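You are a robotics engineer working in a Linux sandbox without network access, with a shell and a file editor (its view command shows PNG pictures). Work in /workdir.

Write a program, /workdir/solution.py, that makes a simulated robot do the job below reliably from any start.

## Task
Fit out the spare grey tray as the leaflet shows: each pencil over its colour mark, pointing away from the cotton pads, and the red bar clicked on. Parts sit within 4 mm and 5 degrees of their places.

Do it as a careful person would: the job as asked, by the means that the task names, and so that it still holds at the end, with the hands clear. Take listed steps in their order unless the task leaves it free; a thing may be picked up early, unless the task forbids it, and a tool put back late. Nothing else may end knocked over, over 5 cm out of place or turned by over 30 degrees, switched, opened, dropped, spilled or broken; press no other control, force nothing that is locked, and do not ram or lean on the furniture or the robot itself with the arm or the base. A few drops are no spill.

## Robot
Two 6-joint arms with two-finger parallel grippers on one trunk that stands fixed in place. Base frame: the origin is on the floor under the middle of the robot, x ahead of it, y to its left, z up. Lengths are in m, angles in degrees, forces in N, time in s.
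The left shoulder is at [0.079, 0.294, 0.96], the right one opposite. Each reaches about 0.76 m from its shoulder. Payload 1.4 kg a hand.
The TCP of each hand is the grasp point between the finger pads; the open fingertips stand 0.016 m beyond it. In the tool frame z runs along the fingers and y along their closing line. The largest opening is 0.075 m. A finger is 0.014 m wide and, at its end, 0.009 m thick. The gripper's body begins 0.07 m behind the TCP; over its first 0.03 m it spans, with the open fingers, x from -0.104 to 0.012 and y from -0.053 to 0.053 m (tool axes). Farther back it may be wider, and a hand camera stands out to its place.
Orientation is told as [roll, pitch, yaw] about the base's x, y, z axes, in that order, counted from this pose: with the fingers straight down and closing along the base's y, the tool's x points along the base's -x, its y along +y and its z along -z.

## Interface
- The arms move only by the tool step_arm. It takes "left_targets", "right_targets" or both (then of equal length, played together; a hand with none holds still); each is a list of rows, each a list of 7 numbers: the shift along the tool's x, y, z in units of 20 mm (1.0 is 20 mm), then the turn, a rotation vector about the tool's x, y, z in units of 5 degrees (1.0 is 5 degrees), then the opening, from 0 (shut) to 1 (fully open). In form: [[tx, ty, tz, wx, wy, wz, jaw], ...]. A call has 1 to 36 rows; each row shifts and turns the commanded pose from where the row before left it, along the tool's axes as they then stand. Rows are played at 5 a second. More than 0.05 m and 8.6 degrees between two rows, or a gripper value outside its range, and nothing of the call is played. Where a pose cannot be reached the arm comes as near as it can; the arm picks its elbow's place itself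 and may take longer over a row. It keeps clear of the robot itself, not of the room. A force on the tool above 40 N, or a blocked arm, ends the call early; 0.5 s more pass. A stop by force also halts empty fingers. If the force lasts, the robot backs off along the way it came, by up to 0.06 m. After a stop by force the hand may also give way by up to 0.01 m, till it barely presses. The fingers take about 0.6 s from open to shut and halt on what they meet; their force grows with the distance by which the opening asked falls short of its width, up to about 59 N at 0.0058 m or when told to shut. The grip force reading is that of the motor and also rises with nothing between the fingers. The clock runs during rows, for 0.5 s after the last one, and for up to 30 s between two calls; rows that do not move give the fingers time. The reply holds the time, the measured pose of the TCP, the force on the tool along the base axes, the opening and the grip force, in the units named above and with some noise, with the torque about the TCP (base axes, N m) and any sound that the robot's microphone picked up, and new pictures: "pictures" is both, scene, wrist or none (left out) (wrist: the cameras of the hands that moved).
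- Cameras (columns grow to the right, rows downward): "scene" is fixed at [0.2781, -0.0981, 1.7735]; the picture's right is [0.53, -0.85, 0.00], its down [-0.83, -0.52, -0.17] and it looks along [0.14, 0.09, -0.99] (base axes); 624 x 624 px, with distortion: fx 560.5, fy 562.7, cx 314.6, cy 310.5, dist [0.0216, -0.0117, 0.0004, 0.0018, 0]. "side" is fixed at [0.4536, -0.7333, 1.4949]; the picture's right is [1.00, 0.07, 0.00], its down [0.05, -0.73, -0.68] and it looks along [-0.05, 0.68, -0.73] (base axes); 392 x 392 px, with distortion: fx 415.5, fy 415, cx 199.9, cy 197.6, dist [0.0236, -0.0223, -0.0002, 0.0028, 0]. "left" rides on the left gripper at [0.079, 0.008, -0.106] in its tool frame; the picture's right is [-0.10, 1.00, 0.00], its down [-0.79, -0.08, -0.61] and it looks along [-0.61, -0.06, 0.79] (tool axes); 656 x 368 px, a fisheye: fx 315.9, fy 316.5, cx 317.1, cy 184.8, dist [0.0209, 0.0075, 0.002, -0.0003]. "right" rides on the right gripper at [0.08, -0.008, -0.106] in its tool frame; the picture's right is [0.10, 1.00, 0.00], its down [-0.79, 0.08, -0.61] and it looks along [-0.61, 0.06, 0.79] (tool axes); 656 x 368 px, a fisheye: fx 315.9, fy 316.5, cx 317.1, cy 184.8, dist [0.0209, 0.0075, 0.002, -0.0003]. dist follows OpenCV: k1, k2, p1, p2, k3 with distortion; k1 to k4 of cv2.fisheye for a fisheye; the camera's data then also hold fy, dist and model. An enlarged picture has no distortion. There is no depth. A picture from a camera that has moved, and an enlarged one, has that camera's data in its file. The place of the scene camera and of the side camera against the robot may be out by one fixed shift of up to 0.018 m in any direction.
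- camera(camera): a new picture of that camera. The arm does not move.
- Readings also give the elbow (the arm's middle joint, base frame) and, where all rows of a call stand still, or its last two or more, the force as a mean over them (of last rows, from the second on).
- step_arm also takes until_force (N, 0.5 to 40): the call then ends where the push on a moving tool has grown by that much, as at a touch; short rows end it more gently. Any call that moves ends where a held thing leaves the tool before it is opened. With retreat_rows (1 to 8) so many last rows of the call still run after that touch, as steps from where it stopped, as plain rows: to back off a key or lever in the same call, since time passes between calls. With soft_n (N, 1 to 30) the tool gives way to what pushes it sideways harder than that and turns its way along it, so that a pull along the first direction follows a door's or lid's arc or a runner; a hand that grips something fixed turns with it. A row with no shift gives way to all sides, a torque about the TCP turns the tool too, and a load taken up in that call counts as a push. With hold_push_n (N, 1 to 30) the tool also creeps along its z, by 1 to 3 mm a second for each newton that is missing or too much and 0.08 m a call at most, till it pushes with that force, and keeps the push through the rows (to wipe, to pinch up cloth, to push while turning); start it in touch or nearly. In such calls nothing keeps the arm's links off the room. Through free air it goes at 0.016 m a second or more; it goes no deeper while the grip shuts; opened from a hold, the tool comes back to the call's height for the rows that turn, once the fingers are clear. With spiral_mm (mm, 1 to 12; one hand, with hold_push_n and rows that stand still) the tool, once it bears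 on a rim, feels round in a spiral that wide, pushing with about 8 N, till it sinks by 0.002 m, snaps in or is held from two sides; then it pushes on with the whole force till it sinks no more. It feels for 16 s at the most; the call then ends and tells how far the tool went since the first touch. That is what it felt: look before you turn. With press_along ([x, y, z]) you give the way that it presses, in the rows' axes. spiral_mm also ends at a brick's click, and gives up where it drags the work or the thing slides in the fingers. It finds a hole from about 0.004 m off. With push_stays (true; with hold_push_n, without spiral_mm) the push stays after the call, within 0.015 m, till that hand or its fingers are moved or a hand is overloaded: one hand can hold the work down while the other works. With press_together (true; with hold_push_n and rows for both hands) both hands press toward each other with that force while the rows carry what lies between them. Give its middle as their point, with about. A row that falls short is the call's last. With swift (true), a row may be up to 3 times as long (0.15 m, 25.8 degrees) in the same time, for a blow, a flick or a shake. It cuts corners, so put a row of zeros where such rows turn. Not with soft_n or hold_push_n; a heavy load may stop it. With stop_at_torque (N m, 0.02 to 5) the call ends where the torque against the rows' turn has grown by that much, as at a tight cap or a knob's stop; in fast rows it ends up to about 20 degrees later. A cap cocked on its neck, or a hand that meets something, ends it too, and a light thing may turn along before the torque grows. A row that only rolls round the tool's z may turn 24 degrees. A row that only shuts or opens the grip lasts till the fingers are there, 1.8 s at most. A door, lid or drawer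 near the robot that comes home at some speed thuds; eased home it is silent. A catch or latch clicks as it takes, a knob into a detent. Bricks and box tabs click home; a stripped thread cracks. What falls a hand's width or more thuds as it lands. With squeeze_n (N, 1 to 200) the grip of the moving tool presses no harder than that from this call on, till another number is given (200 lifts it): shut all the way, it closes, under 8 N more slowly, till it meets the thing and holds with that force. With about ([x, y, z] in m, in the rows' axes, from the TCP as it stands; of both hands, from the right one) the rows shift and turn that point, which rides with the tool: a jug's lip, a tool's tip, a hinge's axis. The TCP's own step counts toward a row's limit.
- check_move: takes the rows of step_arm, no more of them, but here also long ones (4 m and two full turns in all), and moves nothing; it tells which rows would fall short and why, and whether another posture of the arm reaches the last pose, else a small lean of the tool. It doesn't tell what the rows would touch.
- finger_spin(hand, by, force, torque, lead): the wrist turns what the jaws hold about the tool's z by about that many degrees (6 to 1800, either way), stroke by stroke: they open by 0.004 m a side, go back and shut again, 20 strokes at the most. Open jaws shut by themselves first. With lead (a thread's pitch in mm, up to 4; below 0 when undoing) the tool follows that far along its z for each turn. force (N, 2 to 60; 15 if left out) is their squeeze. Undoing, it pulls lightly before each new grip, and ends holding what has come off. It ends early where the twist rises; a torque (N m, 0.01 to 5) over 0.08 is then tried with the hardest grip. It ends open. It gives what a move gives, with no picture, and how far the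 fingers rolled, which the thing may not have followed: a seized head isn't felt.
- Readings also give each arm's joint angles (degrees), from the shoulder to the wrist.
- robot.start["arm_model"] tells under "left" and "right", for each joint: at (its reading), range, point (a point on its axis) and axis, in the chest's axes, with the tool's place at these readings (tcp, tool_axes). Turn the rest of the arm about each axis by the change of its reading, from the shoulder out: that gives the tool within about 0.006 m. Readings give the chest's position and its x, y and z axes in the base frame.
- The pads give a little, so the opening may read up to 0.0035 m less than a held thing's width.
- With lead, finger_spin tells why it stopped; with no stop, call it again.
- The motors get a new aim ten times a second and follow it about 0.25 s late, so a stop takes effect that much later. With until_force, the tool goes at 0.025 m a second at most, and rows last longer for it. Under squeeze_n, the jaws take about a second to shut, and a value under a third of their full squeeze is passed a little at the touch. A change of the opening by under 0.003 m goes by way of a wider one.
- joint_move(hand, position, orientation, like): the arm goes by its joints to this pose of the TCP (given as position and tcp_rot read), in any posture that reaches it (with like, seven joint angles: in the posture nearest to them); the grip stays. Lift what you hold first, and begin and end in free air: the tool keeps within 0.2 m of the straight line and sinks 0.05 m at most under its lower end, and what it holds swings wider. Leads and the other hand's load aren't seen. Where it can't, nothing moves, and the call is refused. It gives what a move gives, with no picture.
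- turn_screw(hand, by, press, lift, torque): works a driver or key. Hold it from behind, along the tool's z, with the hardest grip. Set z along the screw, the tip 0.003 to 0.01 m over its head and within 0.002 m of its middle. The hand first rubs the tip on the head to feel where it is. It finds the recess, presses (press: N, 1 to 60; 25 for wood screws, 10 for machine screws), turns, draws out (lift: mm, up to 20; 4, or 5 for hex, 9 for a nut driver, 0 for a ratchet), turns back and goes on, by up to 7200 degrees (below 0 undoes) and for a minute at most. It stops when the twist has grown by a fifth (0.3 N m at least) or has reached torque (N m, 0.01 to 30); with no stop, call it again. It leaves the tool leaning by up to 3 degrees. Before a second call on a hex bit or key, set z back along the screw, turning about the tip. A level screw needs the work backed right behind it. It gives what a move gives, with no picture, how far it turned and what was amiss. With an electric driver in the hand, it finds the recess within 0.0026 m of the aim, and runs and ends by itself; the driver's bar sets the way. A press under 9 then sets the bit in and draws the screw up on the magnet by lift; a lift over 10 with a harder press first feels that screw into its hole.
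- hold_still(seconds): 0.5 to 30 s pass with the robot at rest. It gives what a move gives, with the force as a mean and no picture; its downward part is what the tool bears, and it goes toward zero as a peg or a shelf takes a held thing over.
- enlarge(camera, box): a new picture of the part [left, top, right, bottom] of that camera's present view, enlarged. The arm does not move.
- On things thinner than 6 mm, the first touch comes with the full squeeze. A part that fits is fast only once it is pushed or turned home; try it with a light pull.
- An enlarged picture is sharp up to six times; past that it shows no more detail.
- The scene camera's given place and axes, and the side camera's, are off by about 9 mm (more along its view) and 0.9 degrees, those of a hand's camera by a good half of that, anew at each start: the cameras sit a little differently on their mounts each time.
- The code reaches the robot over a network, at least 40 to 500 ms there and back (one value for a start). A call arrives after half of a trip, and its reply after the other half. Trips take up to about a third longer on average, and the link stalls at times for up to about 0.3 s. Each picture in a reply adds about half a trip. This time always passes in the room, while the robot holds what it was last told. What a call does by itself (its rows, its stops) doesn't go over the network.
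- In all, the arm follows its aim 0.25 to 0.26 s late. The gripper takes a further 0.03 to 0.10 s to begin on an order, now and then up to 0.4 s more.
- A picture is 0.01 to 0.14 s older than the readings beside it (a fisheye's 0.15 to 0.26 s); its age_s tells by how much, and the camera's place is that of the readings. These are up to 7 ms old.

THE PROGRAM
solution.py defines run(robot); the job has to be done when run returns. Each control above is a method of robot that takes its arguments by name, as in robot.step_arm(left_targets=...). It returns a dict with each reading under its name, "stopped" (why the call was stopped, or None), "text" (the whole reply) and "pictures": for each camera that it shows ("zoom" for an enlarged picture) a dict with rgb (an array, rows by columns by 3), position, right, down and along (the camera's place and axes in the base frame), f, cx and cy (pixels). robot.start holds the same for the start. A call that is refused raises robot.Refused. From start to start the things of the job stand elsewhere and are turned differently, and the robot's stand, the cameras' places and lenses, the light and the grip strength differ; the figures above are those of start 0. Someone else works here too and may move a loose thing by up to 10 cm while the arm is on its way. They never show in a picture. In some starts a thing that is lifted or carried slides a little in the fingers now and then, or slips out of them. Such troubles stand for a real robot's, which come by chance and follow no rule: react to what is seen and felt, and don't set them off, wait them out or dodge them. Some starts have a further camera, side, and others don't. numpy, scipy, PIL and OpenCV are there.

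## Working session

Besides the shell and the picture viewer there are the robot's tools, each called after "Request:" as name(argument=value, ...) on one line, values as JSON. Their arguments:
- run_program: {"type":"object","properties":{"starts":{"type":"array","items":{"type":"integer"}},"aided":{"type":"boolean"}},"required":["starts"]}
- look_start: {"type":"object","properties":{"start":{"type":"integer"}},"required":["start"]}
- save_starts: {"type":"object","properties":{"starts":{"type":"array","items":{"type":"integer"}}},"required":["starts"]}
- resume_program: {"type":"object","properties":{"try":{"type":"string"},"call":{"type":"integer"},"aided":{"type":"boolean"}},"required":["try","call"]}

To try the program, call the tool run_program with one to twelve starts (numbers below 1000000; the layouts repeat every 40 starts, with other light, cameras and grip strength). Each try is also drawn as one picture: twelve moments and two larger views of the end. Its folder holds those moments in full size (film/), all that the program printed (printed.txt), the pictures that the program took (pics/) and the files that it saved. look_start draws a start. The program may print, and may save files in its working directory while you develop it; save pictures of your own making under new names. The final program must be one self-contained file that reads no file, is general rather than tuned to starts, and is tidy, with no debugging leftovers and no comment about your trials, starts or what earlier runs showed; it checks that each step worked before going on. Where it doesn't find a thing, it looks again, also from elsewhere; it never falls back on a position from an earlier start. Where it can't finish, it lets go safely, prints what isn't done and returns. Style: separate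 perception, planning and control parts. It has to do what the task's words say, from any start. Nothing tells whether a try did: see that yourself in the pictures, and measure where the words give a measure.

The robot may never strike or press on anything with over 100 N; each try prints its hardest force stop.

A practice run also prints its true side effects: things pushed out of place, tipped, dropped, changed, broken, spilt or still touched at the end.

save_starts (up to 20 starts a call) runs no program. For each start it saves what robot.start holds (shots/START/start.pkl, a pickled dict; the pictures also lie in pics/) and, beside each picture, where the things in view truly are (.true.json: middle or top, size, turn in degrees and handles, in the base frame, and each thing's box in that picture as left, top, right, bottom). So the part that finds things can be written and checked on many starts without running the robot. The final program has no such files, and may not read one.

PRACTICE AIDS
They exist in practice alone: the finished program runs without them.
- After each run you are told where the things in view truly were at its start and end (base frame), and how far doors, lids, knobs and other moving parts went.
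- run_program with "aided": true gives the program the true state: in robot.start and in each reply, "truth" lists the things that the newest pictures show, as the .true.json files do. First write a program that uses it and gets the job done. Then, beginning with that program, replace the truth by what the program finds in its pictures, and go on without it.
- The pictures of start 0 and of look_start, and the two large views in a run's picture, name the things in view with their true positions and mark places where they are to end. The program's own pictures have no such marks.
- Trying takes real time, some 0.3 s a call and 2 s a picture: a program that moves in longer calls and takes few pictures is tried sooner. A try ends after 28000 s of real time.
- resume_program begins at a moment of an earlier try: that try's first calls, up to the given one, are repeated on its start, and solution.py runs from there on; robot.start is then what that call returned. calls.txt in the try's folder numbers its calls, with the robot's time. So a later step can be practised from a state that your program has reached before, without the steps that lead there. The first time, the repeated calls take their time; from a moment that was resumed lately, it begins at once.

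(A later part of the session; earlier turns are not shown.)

```bash
cd /workdir && cat src/50_arm.py
```

```text
# ======================================================================
# Control: the arms
# ======================================================================


class Setback(Exception):
    """A step has not worked and has to be begun anew."""


class OutOfReach(Setback):
    """An arm has come as near to a pose as it can."""


class Arm:
    """Moves a hand through true poses in the board's frame, leading each joint by its friction.

    `part` is what the hand holds, and `grasp` how it holds it. A move that is cut short is a Setback.
    """

    LEAST_STEP = 0.12

    def __init__(self, robot, hand):
        self.robot, self.hand = robot, hand
        self.kinematics = Kinematics(robot.start, hand)
        self.command = tool_reading(robot.start, hand)
        lens = inverse(self.command) @ View(robot.start["pictures"][hand]).given
        self.model = HandModel(self.kinematics, lens, self.kinematics.solve(self.command))
        self.lag = Lag(self.kinematics)
        self.jaw, self.part, self.grasp, self.heard = FULL_OPENING, None, None, ""
        self._note(robot.start)

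    @property
    def pose(self):
        return self.model.tool()

    @property
    def part_pose(self):
        return self.pose @ inverse(self.grasp.hold)

    @property
    def load(self):
        """The solids of what the hand holds, in the tool's frame."""
        return placed(self.part.solids, inverse(self.grasp.hold)) if self.part else []

    def points(self):
        """Points on the hand and its load, in the tool's frame."""
        load = [carry(inverse(self.grasp.hold), self.part.points)] if self.part else []
        return np.vstack([*hand_points(math.ceil(max(self.opening, self.jaw))), *load])

    def _note(self, reply, path=()):
        self.reply = reply
        self.opening = reply[self.hand + "_opening"] * 1000
        self.heard += str(reply.get("heard", ""))
        self.model.pass_through([*path, self.kinematics.solve(tool_reading(reply, self.hand))])

    def anchor(self):
        """Makes the commanded pose the one that the arm stands at, a little off the robot's body if need be."""
        for _ in range(4):
            self.command = tool_reading(self.reply, self.hand)
            angles = Rotation.from_matrix((self.command @ DOWN)[:3, :3]).as_euler("xyz", degrees=True)
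            try:
                self._note(self.robot.joint_move(hand=self.hand, position=(self.command[:3, 3] / 1000).tolist(),
                                                 orientation=angles.tolist()))
                if not self.reply["stopped"]:
                    return
            except self.robot.Refused:
                rows = [self._row(shift(6, 0, 3) @ self.command) for _ in range(3)]
                self._note(self.robot.step_arm(**{self.hand + "_targets": rows}))

    def _row(self, command):
        step, self.command = step_of(inverse(self.command) @ command), command
        return np.r_[step[:3] / 20, step[3:] / 5, self.jaw / FULL_OPENING].tolist()

    def _play(self, rows, path=(), **options):
        """Plays rows that lead along a path of joint readings."""
        for first in range(0, len(rows), 36):
            reply = self.robot.step_arm(**{self.hand + "_targets": rows[first:first + 36]}, **options)
            if reply["stopped"] or any("out of reach" in key for key in reply):
                self._note(reply)
                self.anchor()
                raise Setback(reply["stopped"]) if reply["stopped"] else OutOfReach(f"the {self.hand} arm falls short")
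            self._note(reply, path[first:first + 36][:-1])

    def follow(self, path, learn=True):
        """Takes the joint readings along a path, and learns from what is left how far to lead them."""
        joints, way, run, commands = self.model.joints, np.zeros(6), np.zeros(6), [self.command]
        for wanted in path:
            moving = np.abs(wanted - joints) > self.LEAST_STEP
            step = np.where(moving, wanted - joints, 0)
            run = np.where(step * way < 0, 0, run) + np.abs(step)
            joints, way = joints + step, np.where(moving, np.sign(step), way)
            aim = self.kinematics.within_limits(joints + self.lag.expected(joints, way))
            commands += between(commands[-1], self.kinematics.forward(aim), 48, 8.4)
        self._play([self._row(command) for command in commands[1:]], path)
        if learn:
            self.lag.learn(joints, way * (run > 0.5), aim - self.model.joints, np.linalg.norm(run))

    def swing(self, joints):
        """Turns all joints evenly to some readings."""
        count = int(np.abs(joints - self.model.joints).max() / 5) + 1
        self.follow(np.linspace(self.model.joints, joints, count + 1)[1:])

    def move(self, targets, pace=10.0, learn=True):
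        """Goes in straight lines through true poses, `pace` mm a row."""
        poses = [self.pose]
        for target in targets:
            poses += between(poses[-1], target, pace, min(7.0, pace / 3))
        joints, play, path = self.model.joints, self.model.play, []
        for t in poses[1:]:
            link = self.model.joints_for(t)
            play = np.clip(play - (link - joints - play), -self.model.BACKLASH, self.model.BACKLASH)
            joints = link - play
            path.append(joints)
        self.follow(path, learn)

    def creep(self, *targets):
        """A slow move that may touch things. Tells how far (mm) the hand has stayed above its aim."""
        self.move(targets, 3.5, learn=False)
        return (self.pose - targets[-1])[2, 3]

    def settle(self, target, tolerance):
        """Repeats the last bit of a move that has ended too far off."""
        for _ in range(2):
            if gap(self.pose, target)[0] > tolerance:
                self.creep(target)

    def drag(self, target, motion):
        """Moves a hand that presses toward a pose by some motion, pulling harder as it falls short."""
        start, way, length = self.pose[:3, 3], unit(motion), np.linalg.norm(motion)
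        pull = 0.0
        for _ in range(5):
            short = length - (self.pose[:3, 3] - start) @ way
            if short > 0.8:
                pull += min(short, 3.0) if pull else short
                self.creep(shift(*pull * way) @ target)

    def press(self, force):
        """Pushes straight down with a force (N) for a moment."""
        self._play([self._row(self.command)] * 10, hold_push_n=force, press_along=(-self.pose[2, :3]).tolist())
        self.anchor()

    def _ease(self):
        """Rows after which the joints rest within their friction, pressing on nothing."""
        joints = self.model.joints
        eased = self.kinematics.forward(joints + self.lag.expected(joints, np.zeros(6)))
        return [self._row(command) for command in between(self.command, eased, 48, 8.4)]

    def set_jaw(self, opening, **options):
        rows = self._ease()
        self.jaw = float(np.clip(opening, 0, FULL_OPENING))
        self._play(rows + [self._row(self.command)], **options)

    def picture(self):
        """A picture from the hand at rest, with the camera's pose as the readings give it."""
        self._play(self._ease(), pictures="wrist")
        view = View(self.reply["pictures"][self.hand])
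        view.pose = self.model.camera()
        return view


class Crew:
    """Both arms: the one at work is routed over all obstacles, the other waits at the side."""

    GATE, PARK = (340, 280, 1000, 0), (60, 560, 1010, 90)

    def __init__(self, robot, world):
        self.world, self.parked = world, set()
        self.arms = {hand: Arm(robot, hand) for hand in ("left", "right")}
        self.models = {hand: arm.model for hand, arm in self.arms.items()}

    @staticmethod
    def _joints(arm, station):
        x, y, z, yaw = station
        side = 1 if arm.hand == "left" else -1
        return arm.kinematics.solve(shift(x, side * y, z) @ turn(Z_AXIS, side * yaw) @ DOWN)

    def at_work(self):
        return [arm for arm in self.arms.values() if arm not in self.parked]

    def nearest(self):
        """The arm that is at work, or else the one whose shoulder is nearer to the tray."""
        return min(self.at_work() or self.arms.values(), key=lambda arm: np.linalg.norm(arm.model.stand[:2, 3]))

    def beside(self, arm):
        """The solids of the other hand and its load, if it is at work too."""
        return [solid for other in self.at_work() if other is not arm
                for solid in placed(sum(hand_solids(other.opening), []) + other.load, other.pose)]

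    def swing_aside(self, arm):
        """Parks an arm that stands high over the table."""
        arm.swing(self._joints(arm, self.PARK))
        self.parked.add(arm)

    def park(self, arm):
        if arm not in self.parked:
            self.travel(arm, arm.model.tool_at(self._joints(arm, self.GATE)))
            self.swing_aside(arm)

    def call_up(self, hand=None):
        """Gives the work area to one arm, or clears it."""
        for arm in self.at_work():
            if arm.hand != hand:
                self.park(arm)
        return self.arms.get(hand)

    def travel(self, arm, target):
        if arm in self.parked:
            self.parked.remove(arm)
            arm.swing(self._joints(arm, self.GATE))
        way = route(arm.model, target, arm.points(), self.world.obstacles() + self.beside(arm))
        arm.follow([arm.model.joints_for(t) for t in way])
```

```bash
cd /workdir && cat src/45_plan.py
```

```text
# ======================================================================
# Planning: grasps, ways to let go, and routes
#
# Each choice has a cost: nothing for an upright hand with room to spare, infinity if it cannot be.
# ======================================================================

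Grasp = namedtuple("Grasp", "hand hold width cost face")
Pick = namedtuple("Pick", "cost grasp tool opening")
Put = namedtuple("Put", "cost place opening final")
Handover = namedtuple("Handover", "cost place grasp")
Touch = namedtuple("Touch", "cost hand tool")
CHEST = chest_solids()
HOVER, DIP = 38.0, 7.0


def cheapest(options, refine, tries=14):
    """The best refined option, where `refine` can only add to an option's cost; None if none holds."""
    best = None
    for option in sorted(options, key=lambda o: o[0]):
        if option[0] >= (best.cost if best else np.inf) or tries == 0:
            break
        refined = refine(*option)
        if refined and refined.cost < np.inf:
            tries -= 1
            best = refined if best is None or refined.cost < best.cost else best
    return best


def margins(model, tool):
    """How far an arm stays from its joints' limits, its hand from the chest, and its elbow from straight."""
    based = model.in_base(tool)
    joints = model.kinematics.solve(based) - model.state[2]
    slack = model.kinematics.slack(joints)
    near_chest = slack >= 0 and based[0, 3] < 380
    return slack, clearance(CHEST, carry(based, np.vstack(hand_points(30)))).min() if near_chest else np.inf, joints[2]


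def effort(model, tool, rise=HOVER):
    """The cost for an arm to hold its tool at a pose and straight above it."""
    worst = np.full(3, np.inf)
    for height in {rise, 0.0}:
        worst = np.minimum(worst, margins(model, shift(z=height) @ tool))
        if worst[0] < 2.5 or worst[1] < 16:
            return np.inf
    return ((np.maximum([10, 38, 58] - worst, 0) / [5, 11, 16]) ** 2).sum()


def crowding(obstacles, tool, opening):
    """The cost of a hand's nearness to things."""
    fingers, body = hand_points(math.ceil(opening))
    room = np.r_[clearance(obstacles, carry(tool, fingers)), (clearance(obstacles, carry(tool, body)) - 5) / 3]
    if room.min() < 0.3:
        return np.inf
    return 3 * (np.maximum(1 - np.sort(room)[:12] / 3, 0) ** 2).mean() + max(1 - room.min() / 6, 0) ** 2


def pointing(spot, yaw, lean, distance):
    """The pose of a tool that points at a spot from a distance, leaning away from its camera's side."""
    return shift(*spot) @ turn(Z_AXIS, yaw) @ turn(Y_AXIS, -lean) @ DOWN @ shift(z=-distance)


def vantage(model, spot, yaws, distance):
    """A pose from which a hand's camera sees a spot, looking along one of `yaws` as nearly as it can."""
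    options = [((swing / 30) ** 2 + ((lean - 10) / 20) ** 2 + (more / 40) ** 2,
                pointing(spot, yaw + swing, lean, distance + more))
               for yaw in yaws for swing in (0, -25, 25, -55, 55, -90, 90)
               for lean in (-15, 0, 10, 25, 40) for more in (0, 50, 110)]
    best = cheapest(options, lambda cost, tool: Put(cost + effort(model, tool, 0.0), tool, None, False))
    return best and best.place


def backed_off(tool, distance):
    """A tool's pose, drawn back upward in the plane between its fingers."""
    return shift(*distance * unit(Z_AXIS - tool[2, 1] * tool[:3, 1])) @ tool


def outlook(model, tool):
    """The pose from which a hand has its last look at what it is to grip at a pose."""
    drawn_back = backed_off(tool, 22) @ shift(z=-24)
    return drawn_back if effort(model, drawn_back, 0.0) < np.inf else backed_off(tool, HOVER)


def dipped(part, place, hold, inset, height, tilt):
    """The tool's pose that tilts a wall over its place, with the nearer end's corner lowest.

    That corner is `inset` from where it is to end, and at `height`.
    """
    end = 1.0 if carry(hold, (0, 0, FINGERTIP))[0] > 0 else -1.0
    corner = (end * part.half[0], 0, -part.half[2])
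    return place @ shift(-end * inset, 0, height - FLOOR_Z) @ pivot(corner, Y_AXIS, end * tilt) @ hold


def route(model, target, points, obstacles):
    """True poses that take a hand, whose shape with its load is `points`, clear of things to a pose."""
    def raised(t, height):
        t = shift(z=max(0.0, height - carry(t, points)[:, 2].min())) @ t
        return shift(*max(0.0, min(height, 30) - margins(model, t)[1]) * model.base[:3, 0]) @ t

    start, ways = model.tool(), []
    for height in (-100, 45, 80, 120, 170, 230):
        top, end = raised(start, height), raised(target, height)
        first, last = model.joints_for(top), model.joints_for(end)
        count = int(max(np.abs(last - first).max() / 6.5, gap(top, end)[0] / 32, gap(top, end)[1] / 7)) + 1
        crossing = [raised(model.tool_at(q), height) for q in np.linspace(first, last, count + 1)[1:]]
        rising, sinking = between(start, top, 25, 7), between(end, target, 25, 7)
        room = min(clearance(obstacles, carry(t, points)).min() for t in [top] + crossing)
        slack, chest, _ = np.min([margins(model, t) for t in rising + crossing + sinking], 0)
        ways.append((min(room - 9 - min(count, 6), chest - 24, slack * 5), rising + crossing + sinking))
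        if ways[-1][0] > 0:
            break
    return max(ways, key=lambda way: way[0])[1]


class Planner:
    """Ways to bring one part to its place: straight, by way of a free spot, or from hand to hand."""

    LEANS = (-30, -20, -10, 0, 10, 20, 28, 36, 46)
    STOPOVER, HANDOVER = 5.0, 8.0

    def __init__(self, world, models, part):
        self.world, self.models, self.part = world, models, part
        self.obstacles = world.obstacles(part)

    def grasps(self, face):
        """Grasps by either hand that come down the z of `face` and close along its y."""
        part, points = self.part, carry(inverse(face), self.part.points)
        half = points[:, 0].max()
        for offset in (13.25 if part.kind == "pencil" else PITCH) * np.arange(-4, 5):
            if abs(offset) > half - 10:
                continue
            slab = points[np.abs(points[:, 0] - offset) < 6.9]
            top = slab[:, 2].max()
            across = slab[slab[:, 2] > top - part.bite, 1]
            for end, lean in itertools.product((0, 180), self.LEANS):
                corner = np.clip(lean / 5, -4.3, 4.3) * (-1 if end else 1) * (np.ptp(slab[:, 2]) < part.bite - 1)
                tip = (offset + corner, (across.min() + across.max()) / 2,
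                       top - part.bite + 4 * abs(math.sin(math.radians(lean))))
                hold = face @ pointing(tip, end, lean, FINGERTIP)
                x, _, z = carry(inverse(hold) @ face, (half if end else -half, 0, 0))
                unseen = min(max(10 - heading((z + 106, 79 - x)), 0) / 4, 1.7) ** 2
                cost = (lean / 20) ** 2 + 2.5 * (offset / half) ** 2 + unseen
                yield from (Grasp(hand, hold, np.ptp(across), cost, face) for hand in self.models)

    def rolled(self, grasp, degrees):
        """The turn, in the part's frame, that swings a hand sideways round what it grips."""
        centre = np.zeros(3) if self.part.kind == "pencil" else carry(grasp.hold, (0, 0, FINGERTIP - 4))
        return pivot(centre, grasp.face[:3, 0], degrees)

    def reachable_picks(self):
        """Grasps that an arm reaches where the part lies, each with a cost and the hand's roll."""
        part = self.part
        face = max((turn(X_AXIS, a) for a in (0, 90, 180, 270)), key=lambda f: (part.pose @ f)[2, 2])
        ease = 25 if part.kind == "pencil" else 14
        in_tray = np.all(np.abs(part.pose[:2, 3]) < TRAY_HALF)
        faces = [face, face @ turn(Z_AXIS, 90)] if 2 * part.half[0] < FULL_OPENING - 10 else [face]
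        for grasp in itertools.chain(*map(self.grasps, faces)):
            for size in (0, 12, 21, 30) if part.kind == "block" else (0, 12, 21, 30, 38):
                efforts = {roll: effort(self.models[grasp.hand], part.pose @ self.rolled(grasp, roll) @ grasp.hold)
                           for roll in {size, -size}}
                yield from ((grasp.cost + cost + (roll / ease) ** 2, grasp, roll)
                            for roll, cost in efforts.items() if cost < np.inf)
                if min(efforts.values()) < 0.3 and not in_tray:
                    break

    def roomy_pick(self, cost, grasp, roll):
        """A pick with its depth and its opening fitted to what lies around."""
        part, picks = self.part, []
        itself = placed(part.solids, part.pose)
        span = grasp.width + 8 * abs(math.sin(math.radians(roll))) * (part.kind != "pencil")
        most = part.bite - (5.6 if part.kind == "pencil" else 4.3) + 3 * abs(grasp.hold[:3, 2] @ grasp.face[:3, 0])
        for rise in np.linspace(0, most, int(most / 1.3) + 2):
            lifted = grasp._replace(hold=shift(*rise * grasp.face[:3, 2]) @ grasp.hold, cost=grasp.cost + 2.5 * rise / part.bite)
            tool = part.pose @ self.rolled(grasp, roll) @ lifted.hold
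            shut = crowding(self.obstacles, tool, grasp.width)
            for spare, tight in ((16, 0.0), (10, 0.6), (6, 2.0)) if shut < np.inf else ():
                opening = min(span + spare, FULL_OPENING)
                crowded = max(shut, crowding(self.obstacles + itself, tool, opening))
                picks.append(Pick(cost + lifted.cost - grasp.cost + tight + crowded, lifted, tool, opening))
                if crowded < shut + 0.3:
                    break
            if picks and shut < 0.4 and picks[-1].cost < np.inf:
                break
        return min(picks, key=lambda p: p.cost, default=None)

    def seats(self, grasp):
        """Poses at or just over the part's place in which a grasp may let go of it, with their costs."""
        part, model = self.part, self.models[grasp.hand]
        pencil = part.kind == "pencil"
        for twin, roll in itertools.product(part.twins, (0, 14, -14, 26, -26) if pencil else (0,)):
            seat = part.goal @ twin @ turn(X_AXIS, roll)
            if (seat @ grasp.hold)[2, 2] < -0.65 and abs(grasp.hold[0, 1]) < 0.5:
                cost = effort(model, seat @ grasp.hold) + (roll / 25) ** 2
                if part.kind == "wall" and cost < np.inf:
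                    cost = max(cost, effort(model, dipped(part, seat, grasp.hold, 3, RIM_Z, DIP), 0.0))
                if cost < np.inf:
                    yield cost, seat

    def ending(self, grasp):
        """How a grasp best lets go of the part at its place; None if it cannot."""
        pencil = self.part.kind == "pencil"
        opening = grasp.width + (4.0 if pencil else 7.0)
        offsets = list(itertools.product((0, 2, -2), (0, 2.5, 5, 8, 11, 15)) if pencil
                       else itertools.product((0,), (0, 1.5, 3, 5)))
        options = [(cost + 0.4 * abs(aside) + 0.15 * lift, shift(aside, 0, lift) @ seat)
                   for cost, seat in self.seats(grasp) for aside, lift in offsets]
        return cheapest(options, lambda cost, place: Put(
            cost + crowding(self.obstacles, place @ grasp.hold, opening), place, opening, True), 5)

    def finishers(self):
        """Good grasps for the last leg, of each hand and from each end, with the cost of that leg."""
        groups = {}
        for grasp in self.grasps(np.eye(4)):
            cost = grasp.cost + min((cost for cost, _ in self.seats(grasp)), default=np.inf)
            key = grasp.hand, grasp.hold[0, 0] > 0, np.sign(round(carry(grasp.hold, (0, 0, FINGERTIP))[0] / 40))
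            groups.setdefault(key, []).append((cost, grasp))
        best = [option for options in groups.values() for option in sorted(options, key=lambda o: o[0])[:2]]
        endings = [(grasp, self.ending(grasp)) for cost, grasp in best if cost < np.inf]
        return [grasp._replace(cost=grasp.cost + ending.cost) for grasp, ending in endings if ending]

    def free_spots(self):
        """Level poses on the board, with their costs, at which there is room for the part."""
        part, cell = self.part, 4.0
        taken = np.ones((int(np.ptp(BOARD_X) / cell) + 2, int(np.ptp(BOARD_Y) / cell) + 2), np.uint8)
        taken[1:-1, 1:-1] = 0
        corner = np.array([BOARD_X[0], BOARD_Y[0]]) - cell / 2
        for solid in self.world.solids(part):
            if solid.corners[:, 2].max() > 1:
                cv2.fillConvexPoly(taken, cv2.convexHull(np.int32((solid.corners[:, :2] - corner) / cell + 0.5)[:, ::-1].copy()), 1)
        room = ndimage.distance_transform_edt(1 - taken) * cell
        outline = np.array(list(itertools.product(np.linspace(-1, 1, 13), (-1, 1), (0,)))) * part.half
        spots = []
        for x, y, yaw in itertools.product(range(*BOARD_X, 25), range(*BOARD_Y, 25), range(0, 360, 30)):
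            spot = shift(x, y) @ turn(Z_AXIS, yaw)
            least = ndimage.map_coordinates(room, ((carry(spot, outline)[:, :2] - corner) / cell).T, order=0).min()
            if least > 10:
                spots.append(((max(30 - least, 0) / 15) ** 2, spot))
        return spots[::len(spots) // 400 + 1]

    def laid_out(self, face):
        """The part's poses on the free spots when the z of `face` points up, with their costs."""
        lie = shift(z=-carry(inverse(face), self.part.points)[:, 2].min()) @ inverse(face)
        return [(cost, spot @ lie) for cost, spot in self.free_spots]

    def stopovers(self):
        """Free spots from which some finisher reaches the part, with the cost of all that follows."""
        last_legs = sorted(self.finishers, key=lambda grasp: grasp.cost)
        options = []
        for cost, spot in self.laid_out(np.eye(4)):
            best = np.inf
            for grasp in last_legs:
                if grasp.cost < best:
                    best = min(best, grasp.cost + effort(self.models[grasp.hand], spot @ grasp.hold))
            options.append((self.STOPOVER + cost + best, spot))
        return options

    def set_down(self, grasp, options):
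        """The best of some spots for a grasp to leave the part on; None if it reaches none."""
        def refine(cost, spot):
            tool, opening = spot @ grasp.hold, grasp.width + 8
            cost += effort(self.models[grasp.hand], tool) if tool[2, 2] < -0.65 else np.inf
            if cost < np.inf:
                lifted = shift(z=max(0.0, 1.0 - carry(tool, hand_points(math.ceil(opening))[0])[:, 2].min()))
                return Put(cost + crowding(self.obstacles, lifted @ tool, opening), lifted @ spot, opening, False)
            return None
        return cheapest(options, refine, 6)

    def aside(self, grasp):
        """Where a grasp lays the part down when it cannot go on: on a free spot, else right below."""
        face = min((turn(X_AXIS, a) for a in (0, 90, 180, 270)), key=lambda f: f[:3, 2] @ grasp.hold[:3, 2])
        here = self.models[grasp.hand].tool() @ inverse(grasp.hold)
        options = [(cost + gap(here, spot)[0] / 200, spot) for cost, spot in self.laid_out(face)]
        return self.set_down(grasp, options) or Put(0.0, self.world.resting(self.part, levelled(here)), grasp.width + 8, False)

    def meeting(self, cost, giver, taker):
        """Where two hands best meet to pass the part between their grasps; None if they cannot."""
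        fingers, body = hand_points(math.ceil(taker.width + 24))
        others = placed(sum(hand_solids(giver.width + 12), []), giver.hold)
        room = min(clearance(others, carry(taker.hold, points)).min() - margin
                   for points, margin in ((fingers, 7), (body, 9)))
        if room < 0:
            return None
        down = giver.hold[:3, 2] + taker.hold[:3, 2]
        roll = math.degrees(math.atan2(-down[1], -down[2]) if np.hypot(*down[1:]) > 0.3 else math.pi / 2)
        options = []
        for yaw, more in itertools.product(range(0, 360, 20), (0, -20, 20, 180)):
            rotation = turn(Z_AXIS, yaw) @ turn(X_AXIS, roll + more)
            ways = [(self.models[g.hand].in_base(rotation @ g.hold)[1:3, 2] * (1 if g.hand == "right" else -1, -1))
                    for g in (giver, taker)]
            if np.all(np.array(ways) > (0.3, -0.15)):
                options += [(cost + (max(8 - room, 0) / 8) ** 2 + (wrap(more, 180) / 30) ** 2 + abs(y) / 200,
                             shift(*carry(self.models[giver.hand].base, (x, y, BOARD_HEIGHT + 95))) @ rotation)
                            for x, y in itertools.product((350, 410), (0, -90, 90))]

        def refine(cost, place):
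            tools = [(self.models[g.hand], place @ g.hold @ shift(z=back)) for g in (giver, taker) for back in (0, -45)]
            for model, tool in tools:
                cost += effort(model, tool, 0.0) / 2 if cost < np.inf else 0
            if cost < np.inf:
                cost += sum(crowding(self.obstacles, tool, FULL_OPENING) for _, tool in tools)
            return Handover(cost, place, taker)
        return cheapest(options, refine, 4)

    def onward(self, grasp, keep=None):
        """What best follows once a grasp holds the part: a Put or a Handover; None if nothing can.

        The free spot of `keep`, to which the hand is already on its way, is kept if it will do.
        """
        part = self.part
        if isinstance(keep, Put) and not keep.final:
            return self.set_down(grasp, [(0.0, keep.place)]) or self.onward(grasp)
        ways = [self.ending(grasp)]
        if ways[0] is None or (ways[0].cost > self.STOPOVER and keep is None):
            if abs(grasp.hold[1, 2]) < 0.7 and any((twin @ grasp.hold)[2, 2] < -0.65 for twin in part.twins):
                ways.append(self.set_down(grasp, self.stopovers))
            else:
                options = [(self.HANDOVER + taker.cost, grasp, taker._replace(hold=twin @ taker.hold))
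                           for taker in self.finishers for twin in part.twins if taker.hand != grasp.hand]
                ways.append(cheapest(options, self.meeting, 3))
        return min((way for way in ways if way), key=lambda way: way.cost, default=None)

    def touch(self):
        """How a hand sets its fingertips on the middle of the part's top; None if none can."""
        top = carry(self.part.pose, (0, 0, self.part.half[2]))
        options = [((lean / 20) ** 2, hand, pointing(top, heading(self.part.pose[:3, 0]) + end, lean, FINGERTIP))
                   for hand in self.models for end in (0, 180) for lean in self.LEANS]
        return cheapest(options, lambda cost, hand, tool: Touch(cost + effort(self.models[hand], tool), hand, tool))

    def plan(self, keep=None):
        """The pick that begins the best whole way; None if there is none.

        A pick like `keep`, for which the hand is already on its way, is preferred; one tried before is not.
        """
        def bonus(grasp):
            alike = [other and other.hand == grasp.hand and max(gap(other.hold, grasp.hold)) < 9
                     for other in [keep] + self.part.tried]
            return 2.0 * (keep is not None and not alike[0]) + 1.5 * sum(alike[1:])

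        def refine(_, cost, grasp, roll):
            pick = self.roomy_pick(cost, grasp, roll)
            onward = pick and pick.cost < np.inf and self.onward(pick.grasp)
            return pick._replace(cost=pick.cost + onward.cost) if onward else None

        options, detour = [], self.STOPOVER if self.part.pose[2, 2] > 0.7 else self.HANDOVER
        for cost, grasp, roll in self.reachable_picks():
            rest = min((cost for cost, _ in self.seats(grasp)), default=np.inf)
            options.append((cost + bonus(grasp) + min(rest, detour), cost + bonus(grasp), grasp, roll))
        return cheapest(options, refine, 8)
```

```bash
cd /workdir && cat src/20_model.py src/21_parts.py
```

```text
# ======================================================================
# Models: the board, the tray, the parts and the hand
#
# The board's frame has its origin on the board under the tray's middle, x across the tray
# (from the red mark to the pink one), y along it (from the marks to the pads) and z up.
# A part's frame has its origin in the part's middle, x along it and z up as it is to sit.
# ======================================================================

UNKNOWN = "unknown"
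COLOURS = ("red", "orange", "yellow", "green", "turquoise", "blue", "purple", "pink")
TONES = {name: np.log(np.array(rgb) + 8.0) for name, rgb in {
    "wood": (165, 140, 95), "table": (163, 157, 136), "backdrop": (150, 140, 115),
    "floor": (101, 91, 74), "wall": (100, 93, 79), "rim": (127, 122, 109), "rail": (130, 100, 65),
    "red": (188, 54, 49), "orange": (230, 114, 38), "yellow": (235, 197, 40),
    "green": (78, 161, 59), "turquoise": (49, 163, 145), "blue": (54, 79, 157),
    "purple": (124, 66, 128), "pink": (240, 145, 160), "cedar": (228, 165, 110),
    "divider": (212, 202, 172), "rest": (54, 51, 44), "bar": (172, 60, 47),
    "pads": (220, 210, 181), "pink eraser": (220, 129, 112), "green eraser": (120, 165, 111),
    "band": (205, 155, 80), "finger": (65, 61, 52)}.items()}
SIDE_SHADE = 0.5
GROUNDS = ("wood", "table", "floor")
CREASED = ("rail", "wall", "divider", "pink eraser", "green eraser")

BOARD_HEIGHT = 748.0
BOARD_X, BOARD_Y, TABLE_Z = (-85, 255), (-305, 375), -8.0
WORK_X, WORK_Y = (-115, 340), (-410, 480)
FLOOR_Z, RIM_Z = 4.1, 30.0
TRAY_HALF = (67.0, 151.0)
PITCH = 15.5
DIVIDER_Y, REST_Y, BAR_Y, PENCIL_Y = 38.5, (-5.0, -105.0), -55.0, -58.0
RACK_X, RACK_Y, RACK_Z = -48.0 + 38.0 * np.arange(8), 275.0, 18.8
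DIVIDER_STAND = (175.0, 120.0)
PENCIL_RADIUS, PAINT = 3.55, (-87.5, 69.0)
FINGERTIP, FULL_OPENING = 16.0, 75.0


def rod(axis, span, centre, radii, material, sides=12, sharp=True):
    angles = np.arange(sides) * 2 * np.pi / sides
    return Solid([np.insert(np.array(centre) + r * np.array([math.cos(a), math.sin(a)]), axis, s)
                  for a in angles for s, r in zip(span, radii)], material, sharp)


def notched(span, notches, depth, heights, width, material):
    """A rail along x with V notches in its top."""
    low, high = heights
    solids = [box(span, width, (low, high - depth), material)]
    for a, b in zip([None] + list(notches), list(notches) + [None]):
        left = [(span[0], high - depth), (span[0], high)] if a is None else [(a, high - depth), (a + depth, high)]
        right = [(span[1], high - depth), (span[1], high)] if b is None else [(b, high - depth), (b - depth, high)]
        solids.append(prism(left + right, 1, width, material))
    return solids


def mark_x(colour):
    return (COLOURS.index(colour) - 3.5) * PITCH


def board_solids():
    solids = [box(BOARD_X, BOARD_Y, (TABLE_Z, 0), "wood"),
              box((-105, 345), (-400, 600), (-40, TABLE_Z), "table", False)]
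    for s in (-1, 1):
        for t in (-1, 1):
            solids.append(box((s * 71, s * 77), (t * 135, t * 161), (0, 7), "rail"))
            solids.append(box((s * 51, s * 77), (t * 155, t * 161), (0, 7), "rail"))
        for y, half in ((-10, 3.4), (55, 3.4), (DIVIDER_STAND[1], 1.9)):
            solids.append(box((145, 205), (y + s * half, y + s * (half + 4)), (0, 5.5), "rail"))
    for y in (RACK_Y - 45, RACK_Y + 45):
        solids += notched((-65, 235), RACK_X, 7, (0, 20.8), (y - 4, y + 4), "rail")
    return solids


def tray_solids():
    wx, wy = TRAY_HALF
    solids = [box((-wx, wx), (-wy, wy), (0, FLOOR_Z), "floor", False)]
    for colour in COLOURS:
        x = (mark_x(colour) - 4, mark_x(colour) + 4)
        solids.append(box(x, (-146, -122), (FLOOR_Z, FLOOR_Z + 0.1), colour))
        solids.append(box(x, (-wy, -wy + 0.3), (5, 27), colour))
    for s in (-1, 1):
        solids.append(box((s * wx, s * (wx + 2.1)), (-149, 149), (0, 28.5), "wall"))
        solids.append(box((-65, 65), (s * wy, s * (wy + 2)), (0, 28.5), "wall"))
        solids.append(rod(1, (-149, 149), (s * 68.65, 28.9), (1.3, 1.3), "rim"))
        solids.append(rod(0, (-65, 65), (s * 152.6, 28.9), (1.3, 1.3), "rim"))
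        for t in (-1, 1):
            solids.append(box((s * 65, s * 70.3), (t * 149, t * 154.3), (0, 30.3), UNKNOWN, False))
            solids.append(box((s * 69, s * 73), (BAR_Y + t * 7.7, BAR_Y + t * 10.7), (16, 30), UNKNOWN, False))
        for y, half, top in ((DIVIDER_Y, 5, 28), (REST_Y[0], 6.4, 20), (REST_Y[1], 6.4, 20)):
            solids.append(box((s * 62, s * wx), (y - half, y + half), (0, top), UNKNOWN, False))
    ribs = [((x - 1.5, x + 1.5), (52, 142)) for x in (-2.5, 1.9, 53.1)]
    ribs += [((-60, -10), (y - 1.5, y + 1.5)) for y in (61, 91.7, 105.3, 135.7)]
    return solids + [box(x, y, (0, 10), UNKNOWN, False) for x, y in ribs]


def surroundings():
    """What the hand must keep clear of besides: the table top and the leaning leaflet."""
    return [box((-400, 700), (-700, 900), (-60, TABLE_Z), "table", False),
            prism([(345, TABLE_Z), (520, 327), (600, 327), (600, TABLE_Z)], 1, (-450, 420), UNKNOWN, False)]


def chest_solids():
    """The plate that carries the arms, in the base frame."""
    return [box((-200, 160), (-430, 430), (845, 919), UNKNOWN, False)]


def block(size, material):
    return [box(*((-s / 2, s / 2) for s in size), material)]


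def pads_solids():
    return block((95.2, 43.2, 24.4), "pads") + block((2.5, 44, 25), "band")


def pencil_solids(colour):
    r = PENCIL_RADIUS
    return [rod(0, PAINT, (0, 0), (r, r), colour, 16),
            rod(0, (PAINT[1], 81), (0, 0), (r, 1.6), "cedar", 8),
            rod(0, (81, 87.3), (0, 0), (1.6, 0.3), colour, 8)]


def rest_solids():
    return notched((-66.3, 66.3), [mark_x(c) for c in COLOURS], 6.9, (-8.8, 8.8), (-3, 3), "rest")


def bar_solids():
    solids = [box((-73.5, 73.5), (-7, 7), (-3.1, -0.6), "bar"),
              box((-24, 24), (-4, 4), (-0.6, 11.4), "bar"),
              box((-58.7, 58.7), (-5, 5), (-9.3, -3.1), "bar")]
    return solids + [prism([(s * 73.5, -3.1), (s * 70.6, -3.1), (s * 70.6, -9.5), (s * 72.5, -11.4),
                            (s * 73.5, -11.4)], 1, (-7, 7), "bar") for s in (-1, 1)]


def finger_solids(opening, material="finger"):
    """The two fingers in the tool's frame."""
    sections = [(FINGERTIP, 6.5, -6.5, 0.1, 2.95, 2.95), (-11.1, 6.4, -28.5, 0.78, 7.9, 4.0),
                (-50.0, 7.0, -65.7, 4.2, 24.0, 10.0)]
    return [Solid([(x, side * (opening / 2 + y), z) for z, front, back, inner, outer, rear in pair
                   for x, y in ((front, inner), (back, inner), (front, outer), (back, rear))], material)
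            for side in (-1, 1) for pair in (sections[:2], sections[1:])]


def hand_solids(opening):
    """The room that a hand takes up, in the tool's frame: its fingers, and all the rest."""
    sections = [(FINGERTIP, -7, 9.0), (-11, -28.5, 9.5), (-50, -66, 24)]
    fingers = [Solid([(x, side * (opening / 2 + y), z) for z, back, thickness in pair
                      for x in (back, 7) for y in (0, thickness)], UNKNOWN)
               for side in (-1, 1) for pair in (sections[:2], sections[1:])]
    body = [box((-75, 10), (-opening / 2 - 24, opening / 2 + 24), (-70, -50), UNKNOWN),
            box((-104, 12), (-53, 53), (-100, -70), UNKNOWN), box((-85, 0), (-40, 40), (-250, -100), UNKNOWN),
            box((0, 70), (-14, 14), (-130, -104), UNKNOWN), box((64, 96), (-24, 24), (-126, -92), UNKNOWN)]
    return fingers, body


@functools.lru_cache(maxsize=None)
def hand_points(opening):
    """Points on the fingers and on the rest of a hand, for an opening in whole millimetres."""
    fingers, body = hand_solids(opening)
    return np.vstack([wire(fingers[::2], 3.5), wire(fingers[1::2], 10)]), wire(body, 18)


def hand_mask(opening):
    """What of the hand may hide things from its camera, with a margin."""
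    solids = [box((-104, 16), (-opening / 2 - 30, opening / 2 + 30), (-75, -49), UNKNOWN, False),
              box((-104, 16), (-56, 56), (-130, -62), UNKNOWN, False)]
    for finger in finger_solids(opening):
        grown = finger.corners[:, None] + 0.8 * np.array(list(itertools.product((-1, 1), repeat=3)))
        solids.append(Solid(grown.reshape(-1, 3), UNKNOWN, False))
    return solids
class Part:
    """A thing to fit: its shape, its place in the tray, and where it is believed to be.

    `rolls` are the turns about its long axis in which it can lie, `twins` the turns that leave it
    looking the same, and `bite` how far below its top the fingertips take it. It is `seated` while
    notches or slots hold it true. It has no `pose` while it is held or lost. `tried` lists its picks.
    """

    TOLERANCE = np.array([3.3, 4.0])

    def __init__(self, name, kind, material, solids, goal, rolls, twins, bite):
        self.name, self.kind, self.material, self.solids = name, kind, material, solids
        self.goal, self.rolls, self.twins, self.bite = goal, rolls, twins, bite
        self.points = wire(solids, 4.0)
        self.half = np.abs(self.points).max(0)
        self.pose, self.seated, self.fitted, self.tried = None, False, False, []

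    def lies(self):
        """The ways in which it can lie along a given line."""
        ends = (0, 180) if self.kind == "pencil" else (0,)
        return [turn(Z_AXIS, end) @ turn(X_AXIS, roll) for end in ends for roll in self.rolls]

    def upright(self, t):
        """The same pose, named so that the part's z points as far up as it can."""
        if self.kind == "pencil":
            return t @ turn(X_AXIS, math.degrees(math.atan2(-t[2, 1], t[2, 2])))
        return max((t @ twin for twin in self.twins), key=lambda p: round(p[2, 2], 3))

    def sits(self, t, leniency=1.0):
        """Tells whether a pose is near enough to the part's place."""
        return t is not None and any(np.all(gap(self.goal, self.upright(t) @ twin) < leniency * self.TOLERANCE)
                                     for twin in self.twins)

    def seen_at(self, t):
        """Takes note of the pose that the part shows in at its place, or that it does not (None)."""
        self.fitted = self.sits(t)
        self.seated = self.fitted and self.kind != "block"
        self.pose = self.pose if t is None else self.upright(t)
        if self.seated:
            self.pose = self.goal @ shift(self.slide(t) if self.kind == "pencil" else 0.0)

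    def only_slid(self):
        """Tells whether a pencil lies in its notches, but nearer than need be to one end of the tray."""
        if self.kind != "pencil" or self.pose is None:
            return False
        slide = self.slide(self.pose)
        return 2.4 < abs(slide) < 10 and self.sits(self.pose @ shift(-slide))

    def slide(self, t):
        """How far a pose lies from the part's place, along the part."""
        return carry(inverse(self.goal), t[:3, 3])[0]


def parts_in_order():
    """The parts in the order of the leaflet's steps."""
    reversible = [np.eye(4), turn(Z_AXIS, 180)]
    even = reversible + [turn(X_AXIS, 180), turn(Y_AXIS, 180)]
    any_roll = (0, 90, -90, 180)
    parts = [Part("divider", "wall", "divider", block((132.6, 3, 26), "divider"),
                  shift(0, DIVIDER_Y, FLOOR_Z + 13), (0, 90), even, 12.0)]
    parts += [Part(name + " pencil rest", "wall", "rest", rest_solids(), shift(0, y, FLOOR_Z + 8.8),
                   any_roll, reversible, 12.5) for name, y in zip(("first", "second"), REST_Y)]
    parts += [Part(colour + " pencil", "pencil", colour, pencil_solids(colour),
                   shift(mark_x(colour), PENCIL_Y, 19.7) @ turn(Z_AXIS, -90), (0,), [np.eye(4)], 7.3)
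              for colour in reversed(COLOURS)]
    parts.append(Part("cotton pads", "block", "pads", pads_solids(),
                      shift(27.5, 97, FLOOR_Z + 12.5) @ turn(Z_AXIS, 90), (0, 90), even, 14.0))
    parts += [Part(name, "block", name, block((55.6, 23.6, 14.8), name), shift(-35, y, FLOOR_Z + 7.5),
                   (0, 90), even, 7.5) for name, y in (("green eraser", 76.5), ("pink eraser", 120.5))]
    parts.append(Part("red bar", "bar", "bar", bar_solids(), shift(0, BAR_Y, 33.1), any_roll, reversible, 8.0))
    return parts


class World:
    """The board with all that is known to lie on it or beside it."""

    def __init__(self):
        self.board, self.tray, self.parts = board_solids(), tray_solids(), parts_in_order()

    def shapes(self, wanted):
        """The solids of the wanted ones among the parts that lie at a known place."""
        return [s for p in self.parts if p.pose is not None and wanted(p) for s in placed(p.solids, p.pose)]

    def solids(self, without=None):
        return self.board + self.tray + self.shapes(lambda part: part is not without)

    def obstacles(self, without=None):
        """What a hand has to keep clear of. The fingertips may just touch the ground."""
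        return [s.at(shift(z=-2.5)) if s.material in GROUNDS else s for s in self.solids(without) + surroundings()]

    def resting(self, part, level):
        """The pose in which a part, let down from a level pose, comes to lie on what is under it."""
        along, across = level[:3, 0], np.cross(Z_AXIS, level[:3, 0])
        width = np.abs(across @ level[:3, :3]) @ part.half
        u, v = (a.ravel() for a in np.meshgrid(np.linspace(-1, 1, 61) * (part.half[0] - 0.7),
                                               np.array([-1, 0, 1]) * max(width - 1.2, 0.3)))
        offsets = u[:, None] * along + v[:, None] * across
        over = turn(along, 180)
        belly = height_at(placed(part.solids, over @ pose(level[:3, :3])), carry(over, offsets))
        solids, points = self.solids(part), level[:3, 3] + offsets
        leeway = (-0.7, 0.7) if part.kind == "pencil" else (-2, -1, 0, 1, 2)
        ground = np.min([height_at(solids, points + side * across) for side in leeway], 0)
        needed = (np.maximum(ground, TABLE_Z) + belly).clip(-100)
        answer = linprog([1, 1, 1, 0.3 * width, 0.3 * width], -np.column_stack([np.ones_like(u), u, -u, v, -v]),
                         -needed, bounds=[(None, None)] + [(0, 0.5)] * 4).x
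        pitch, roll = np.arctan([answer[1] - answer[2], answer[3] - answer[4]])
        rotation = rotation_of(along * roll * (width > 10) - across * pitch)
        return pose(rotation @ level[:3, :3], [*level[:2, 3], answer[0]])

    def lying(self, part, level):
        """Where a part lies near a level pose, and how unsure that is (in the part's frame)."""
        guess = self.resting(part, level)
        covariance = lying_spread(guess, 4, 0.9, 1.3, 3)
        for x, y in ((5, 0), (-5, 0), (0, 4), (0, -4)):
            other = self.resting(part, shift(*(x * level[:3, 0] + y * np.cross(Z_AXIS, level[:3, 0]))) @ level)
            other[:2, 3] = guess[:2, 3]
            step = step_of(inverse(guess) @ other)
            covariance += np.outer(step, step) / 4
        return guess, covariance


def lying_spread(t, level, height, tilt, yaw):
    """The covariance, in its own frame, of a part that lies at pose `t`."""
    axes = np.kron(np.eye(2), t[:3, :3].T)
    return axes @ np.diag(np.array([level, level, height, tilt, tilt, yaw]) ** 2) @ axes.T


def height_at(solids, points):
    """The height of the topmost solid over each point; minus infinity where there is none."""
    eye = np.r_[points[:, :2].mean(0), 1e6]
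    rays = unit(points * [1, 1, 0] - eye)
    return eye[2] + cast(solids, eye, rays)[1] * rays[:, 2]
```

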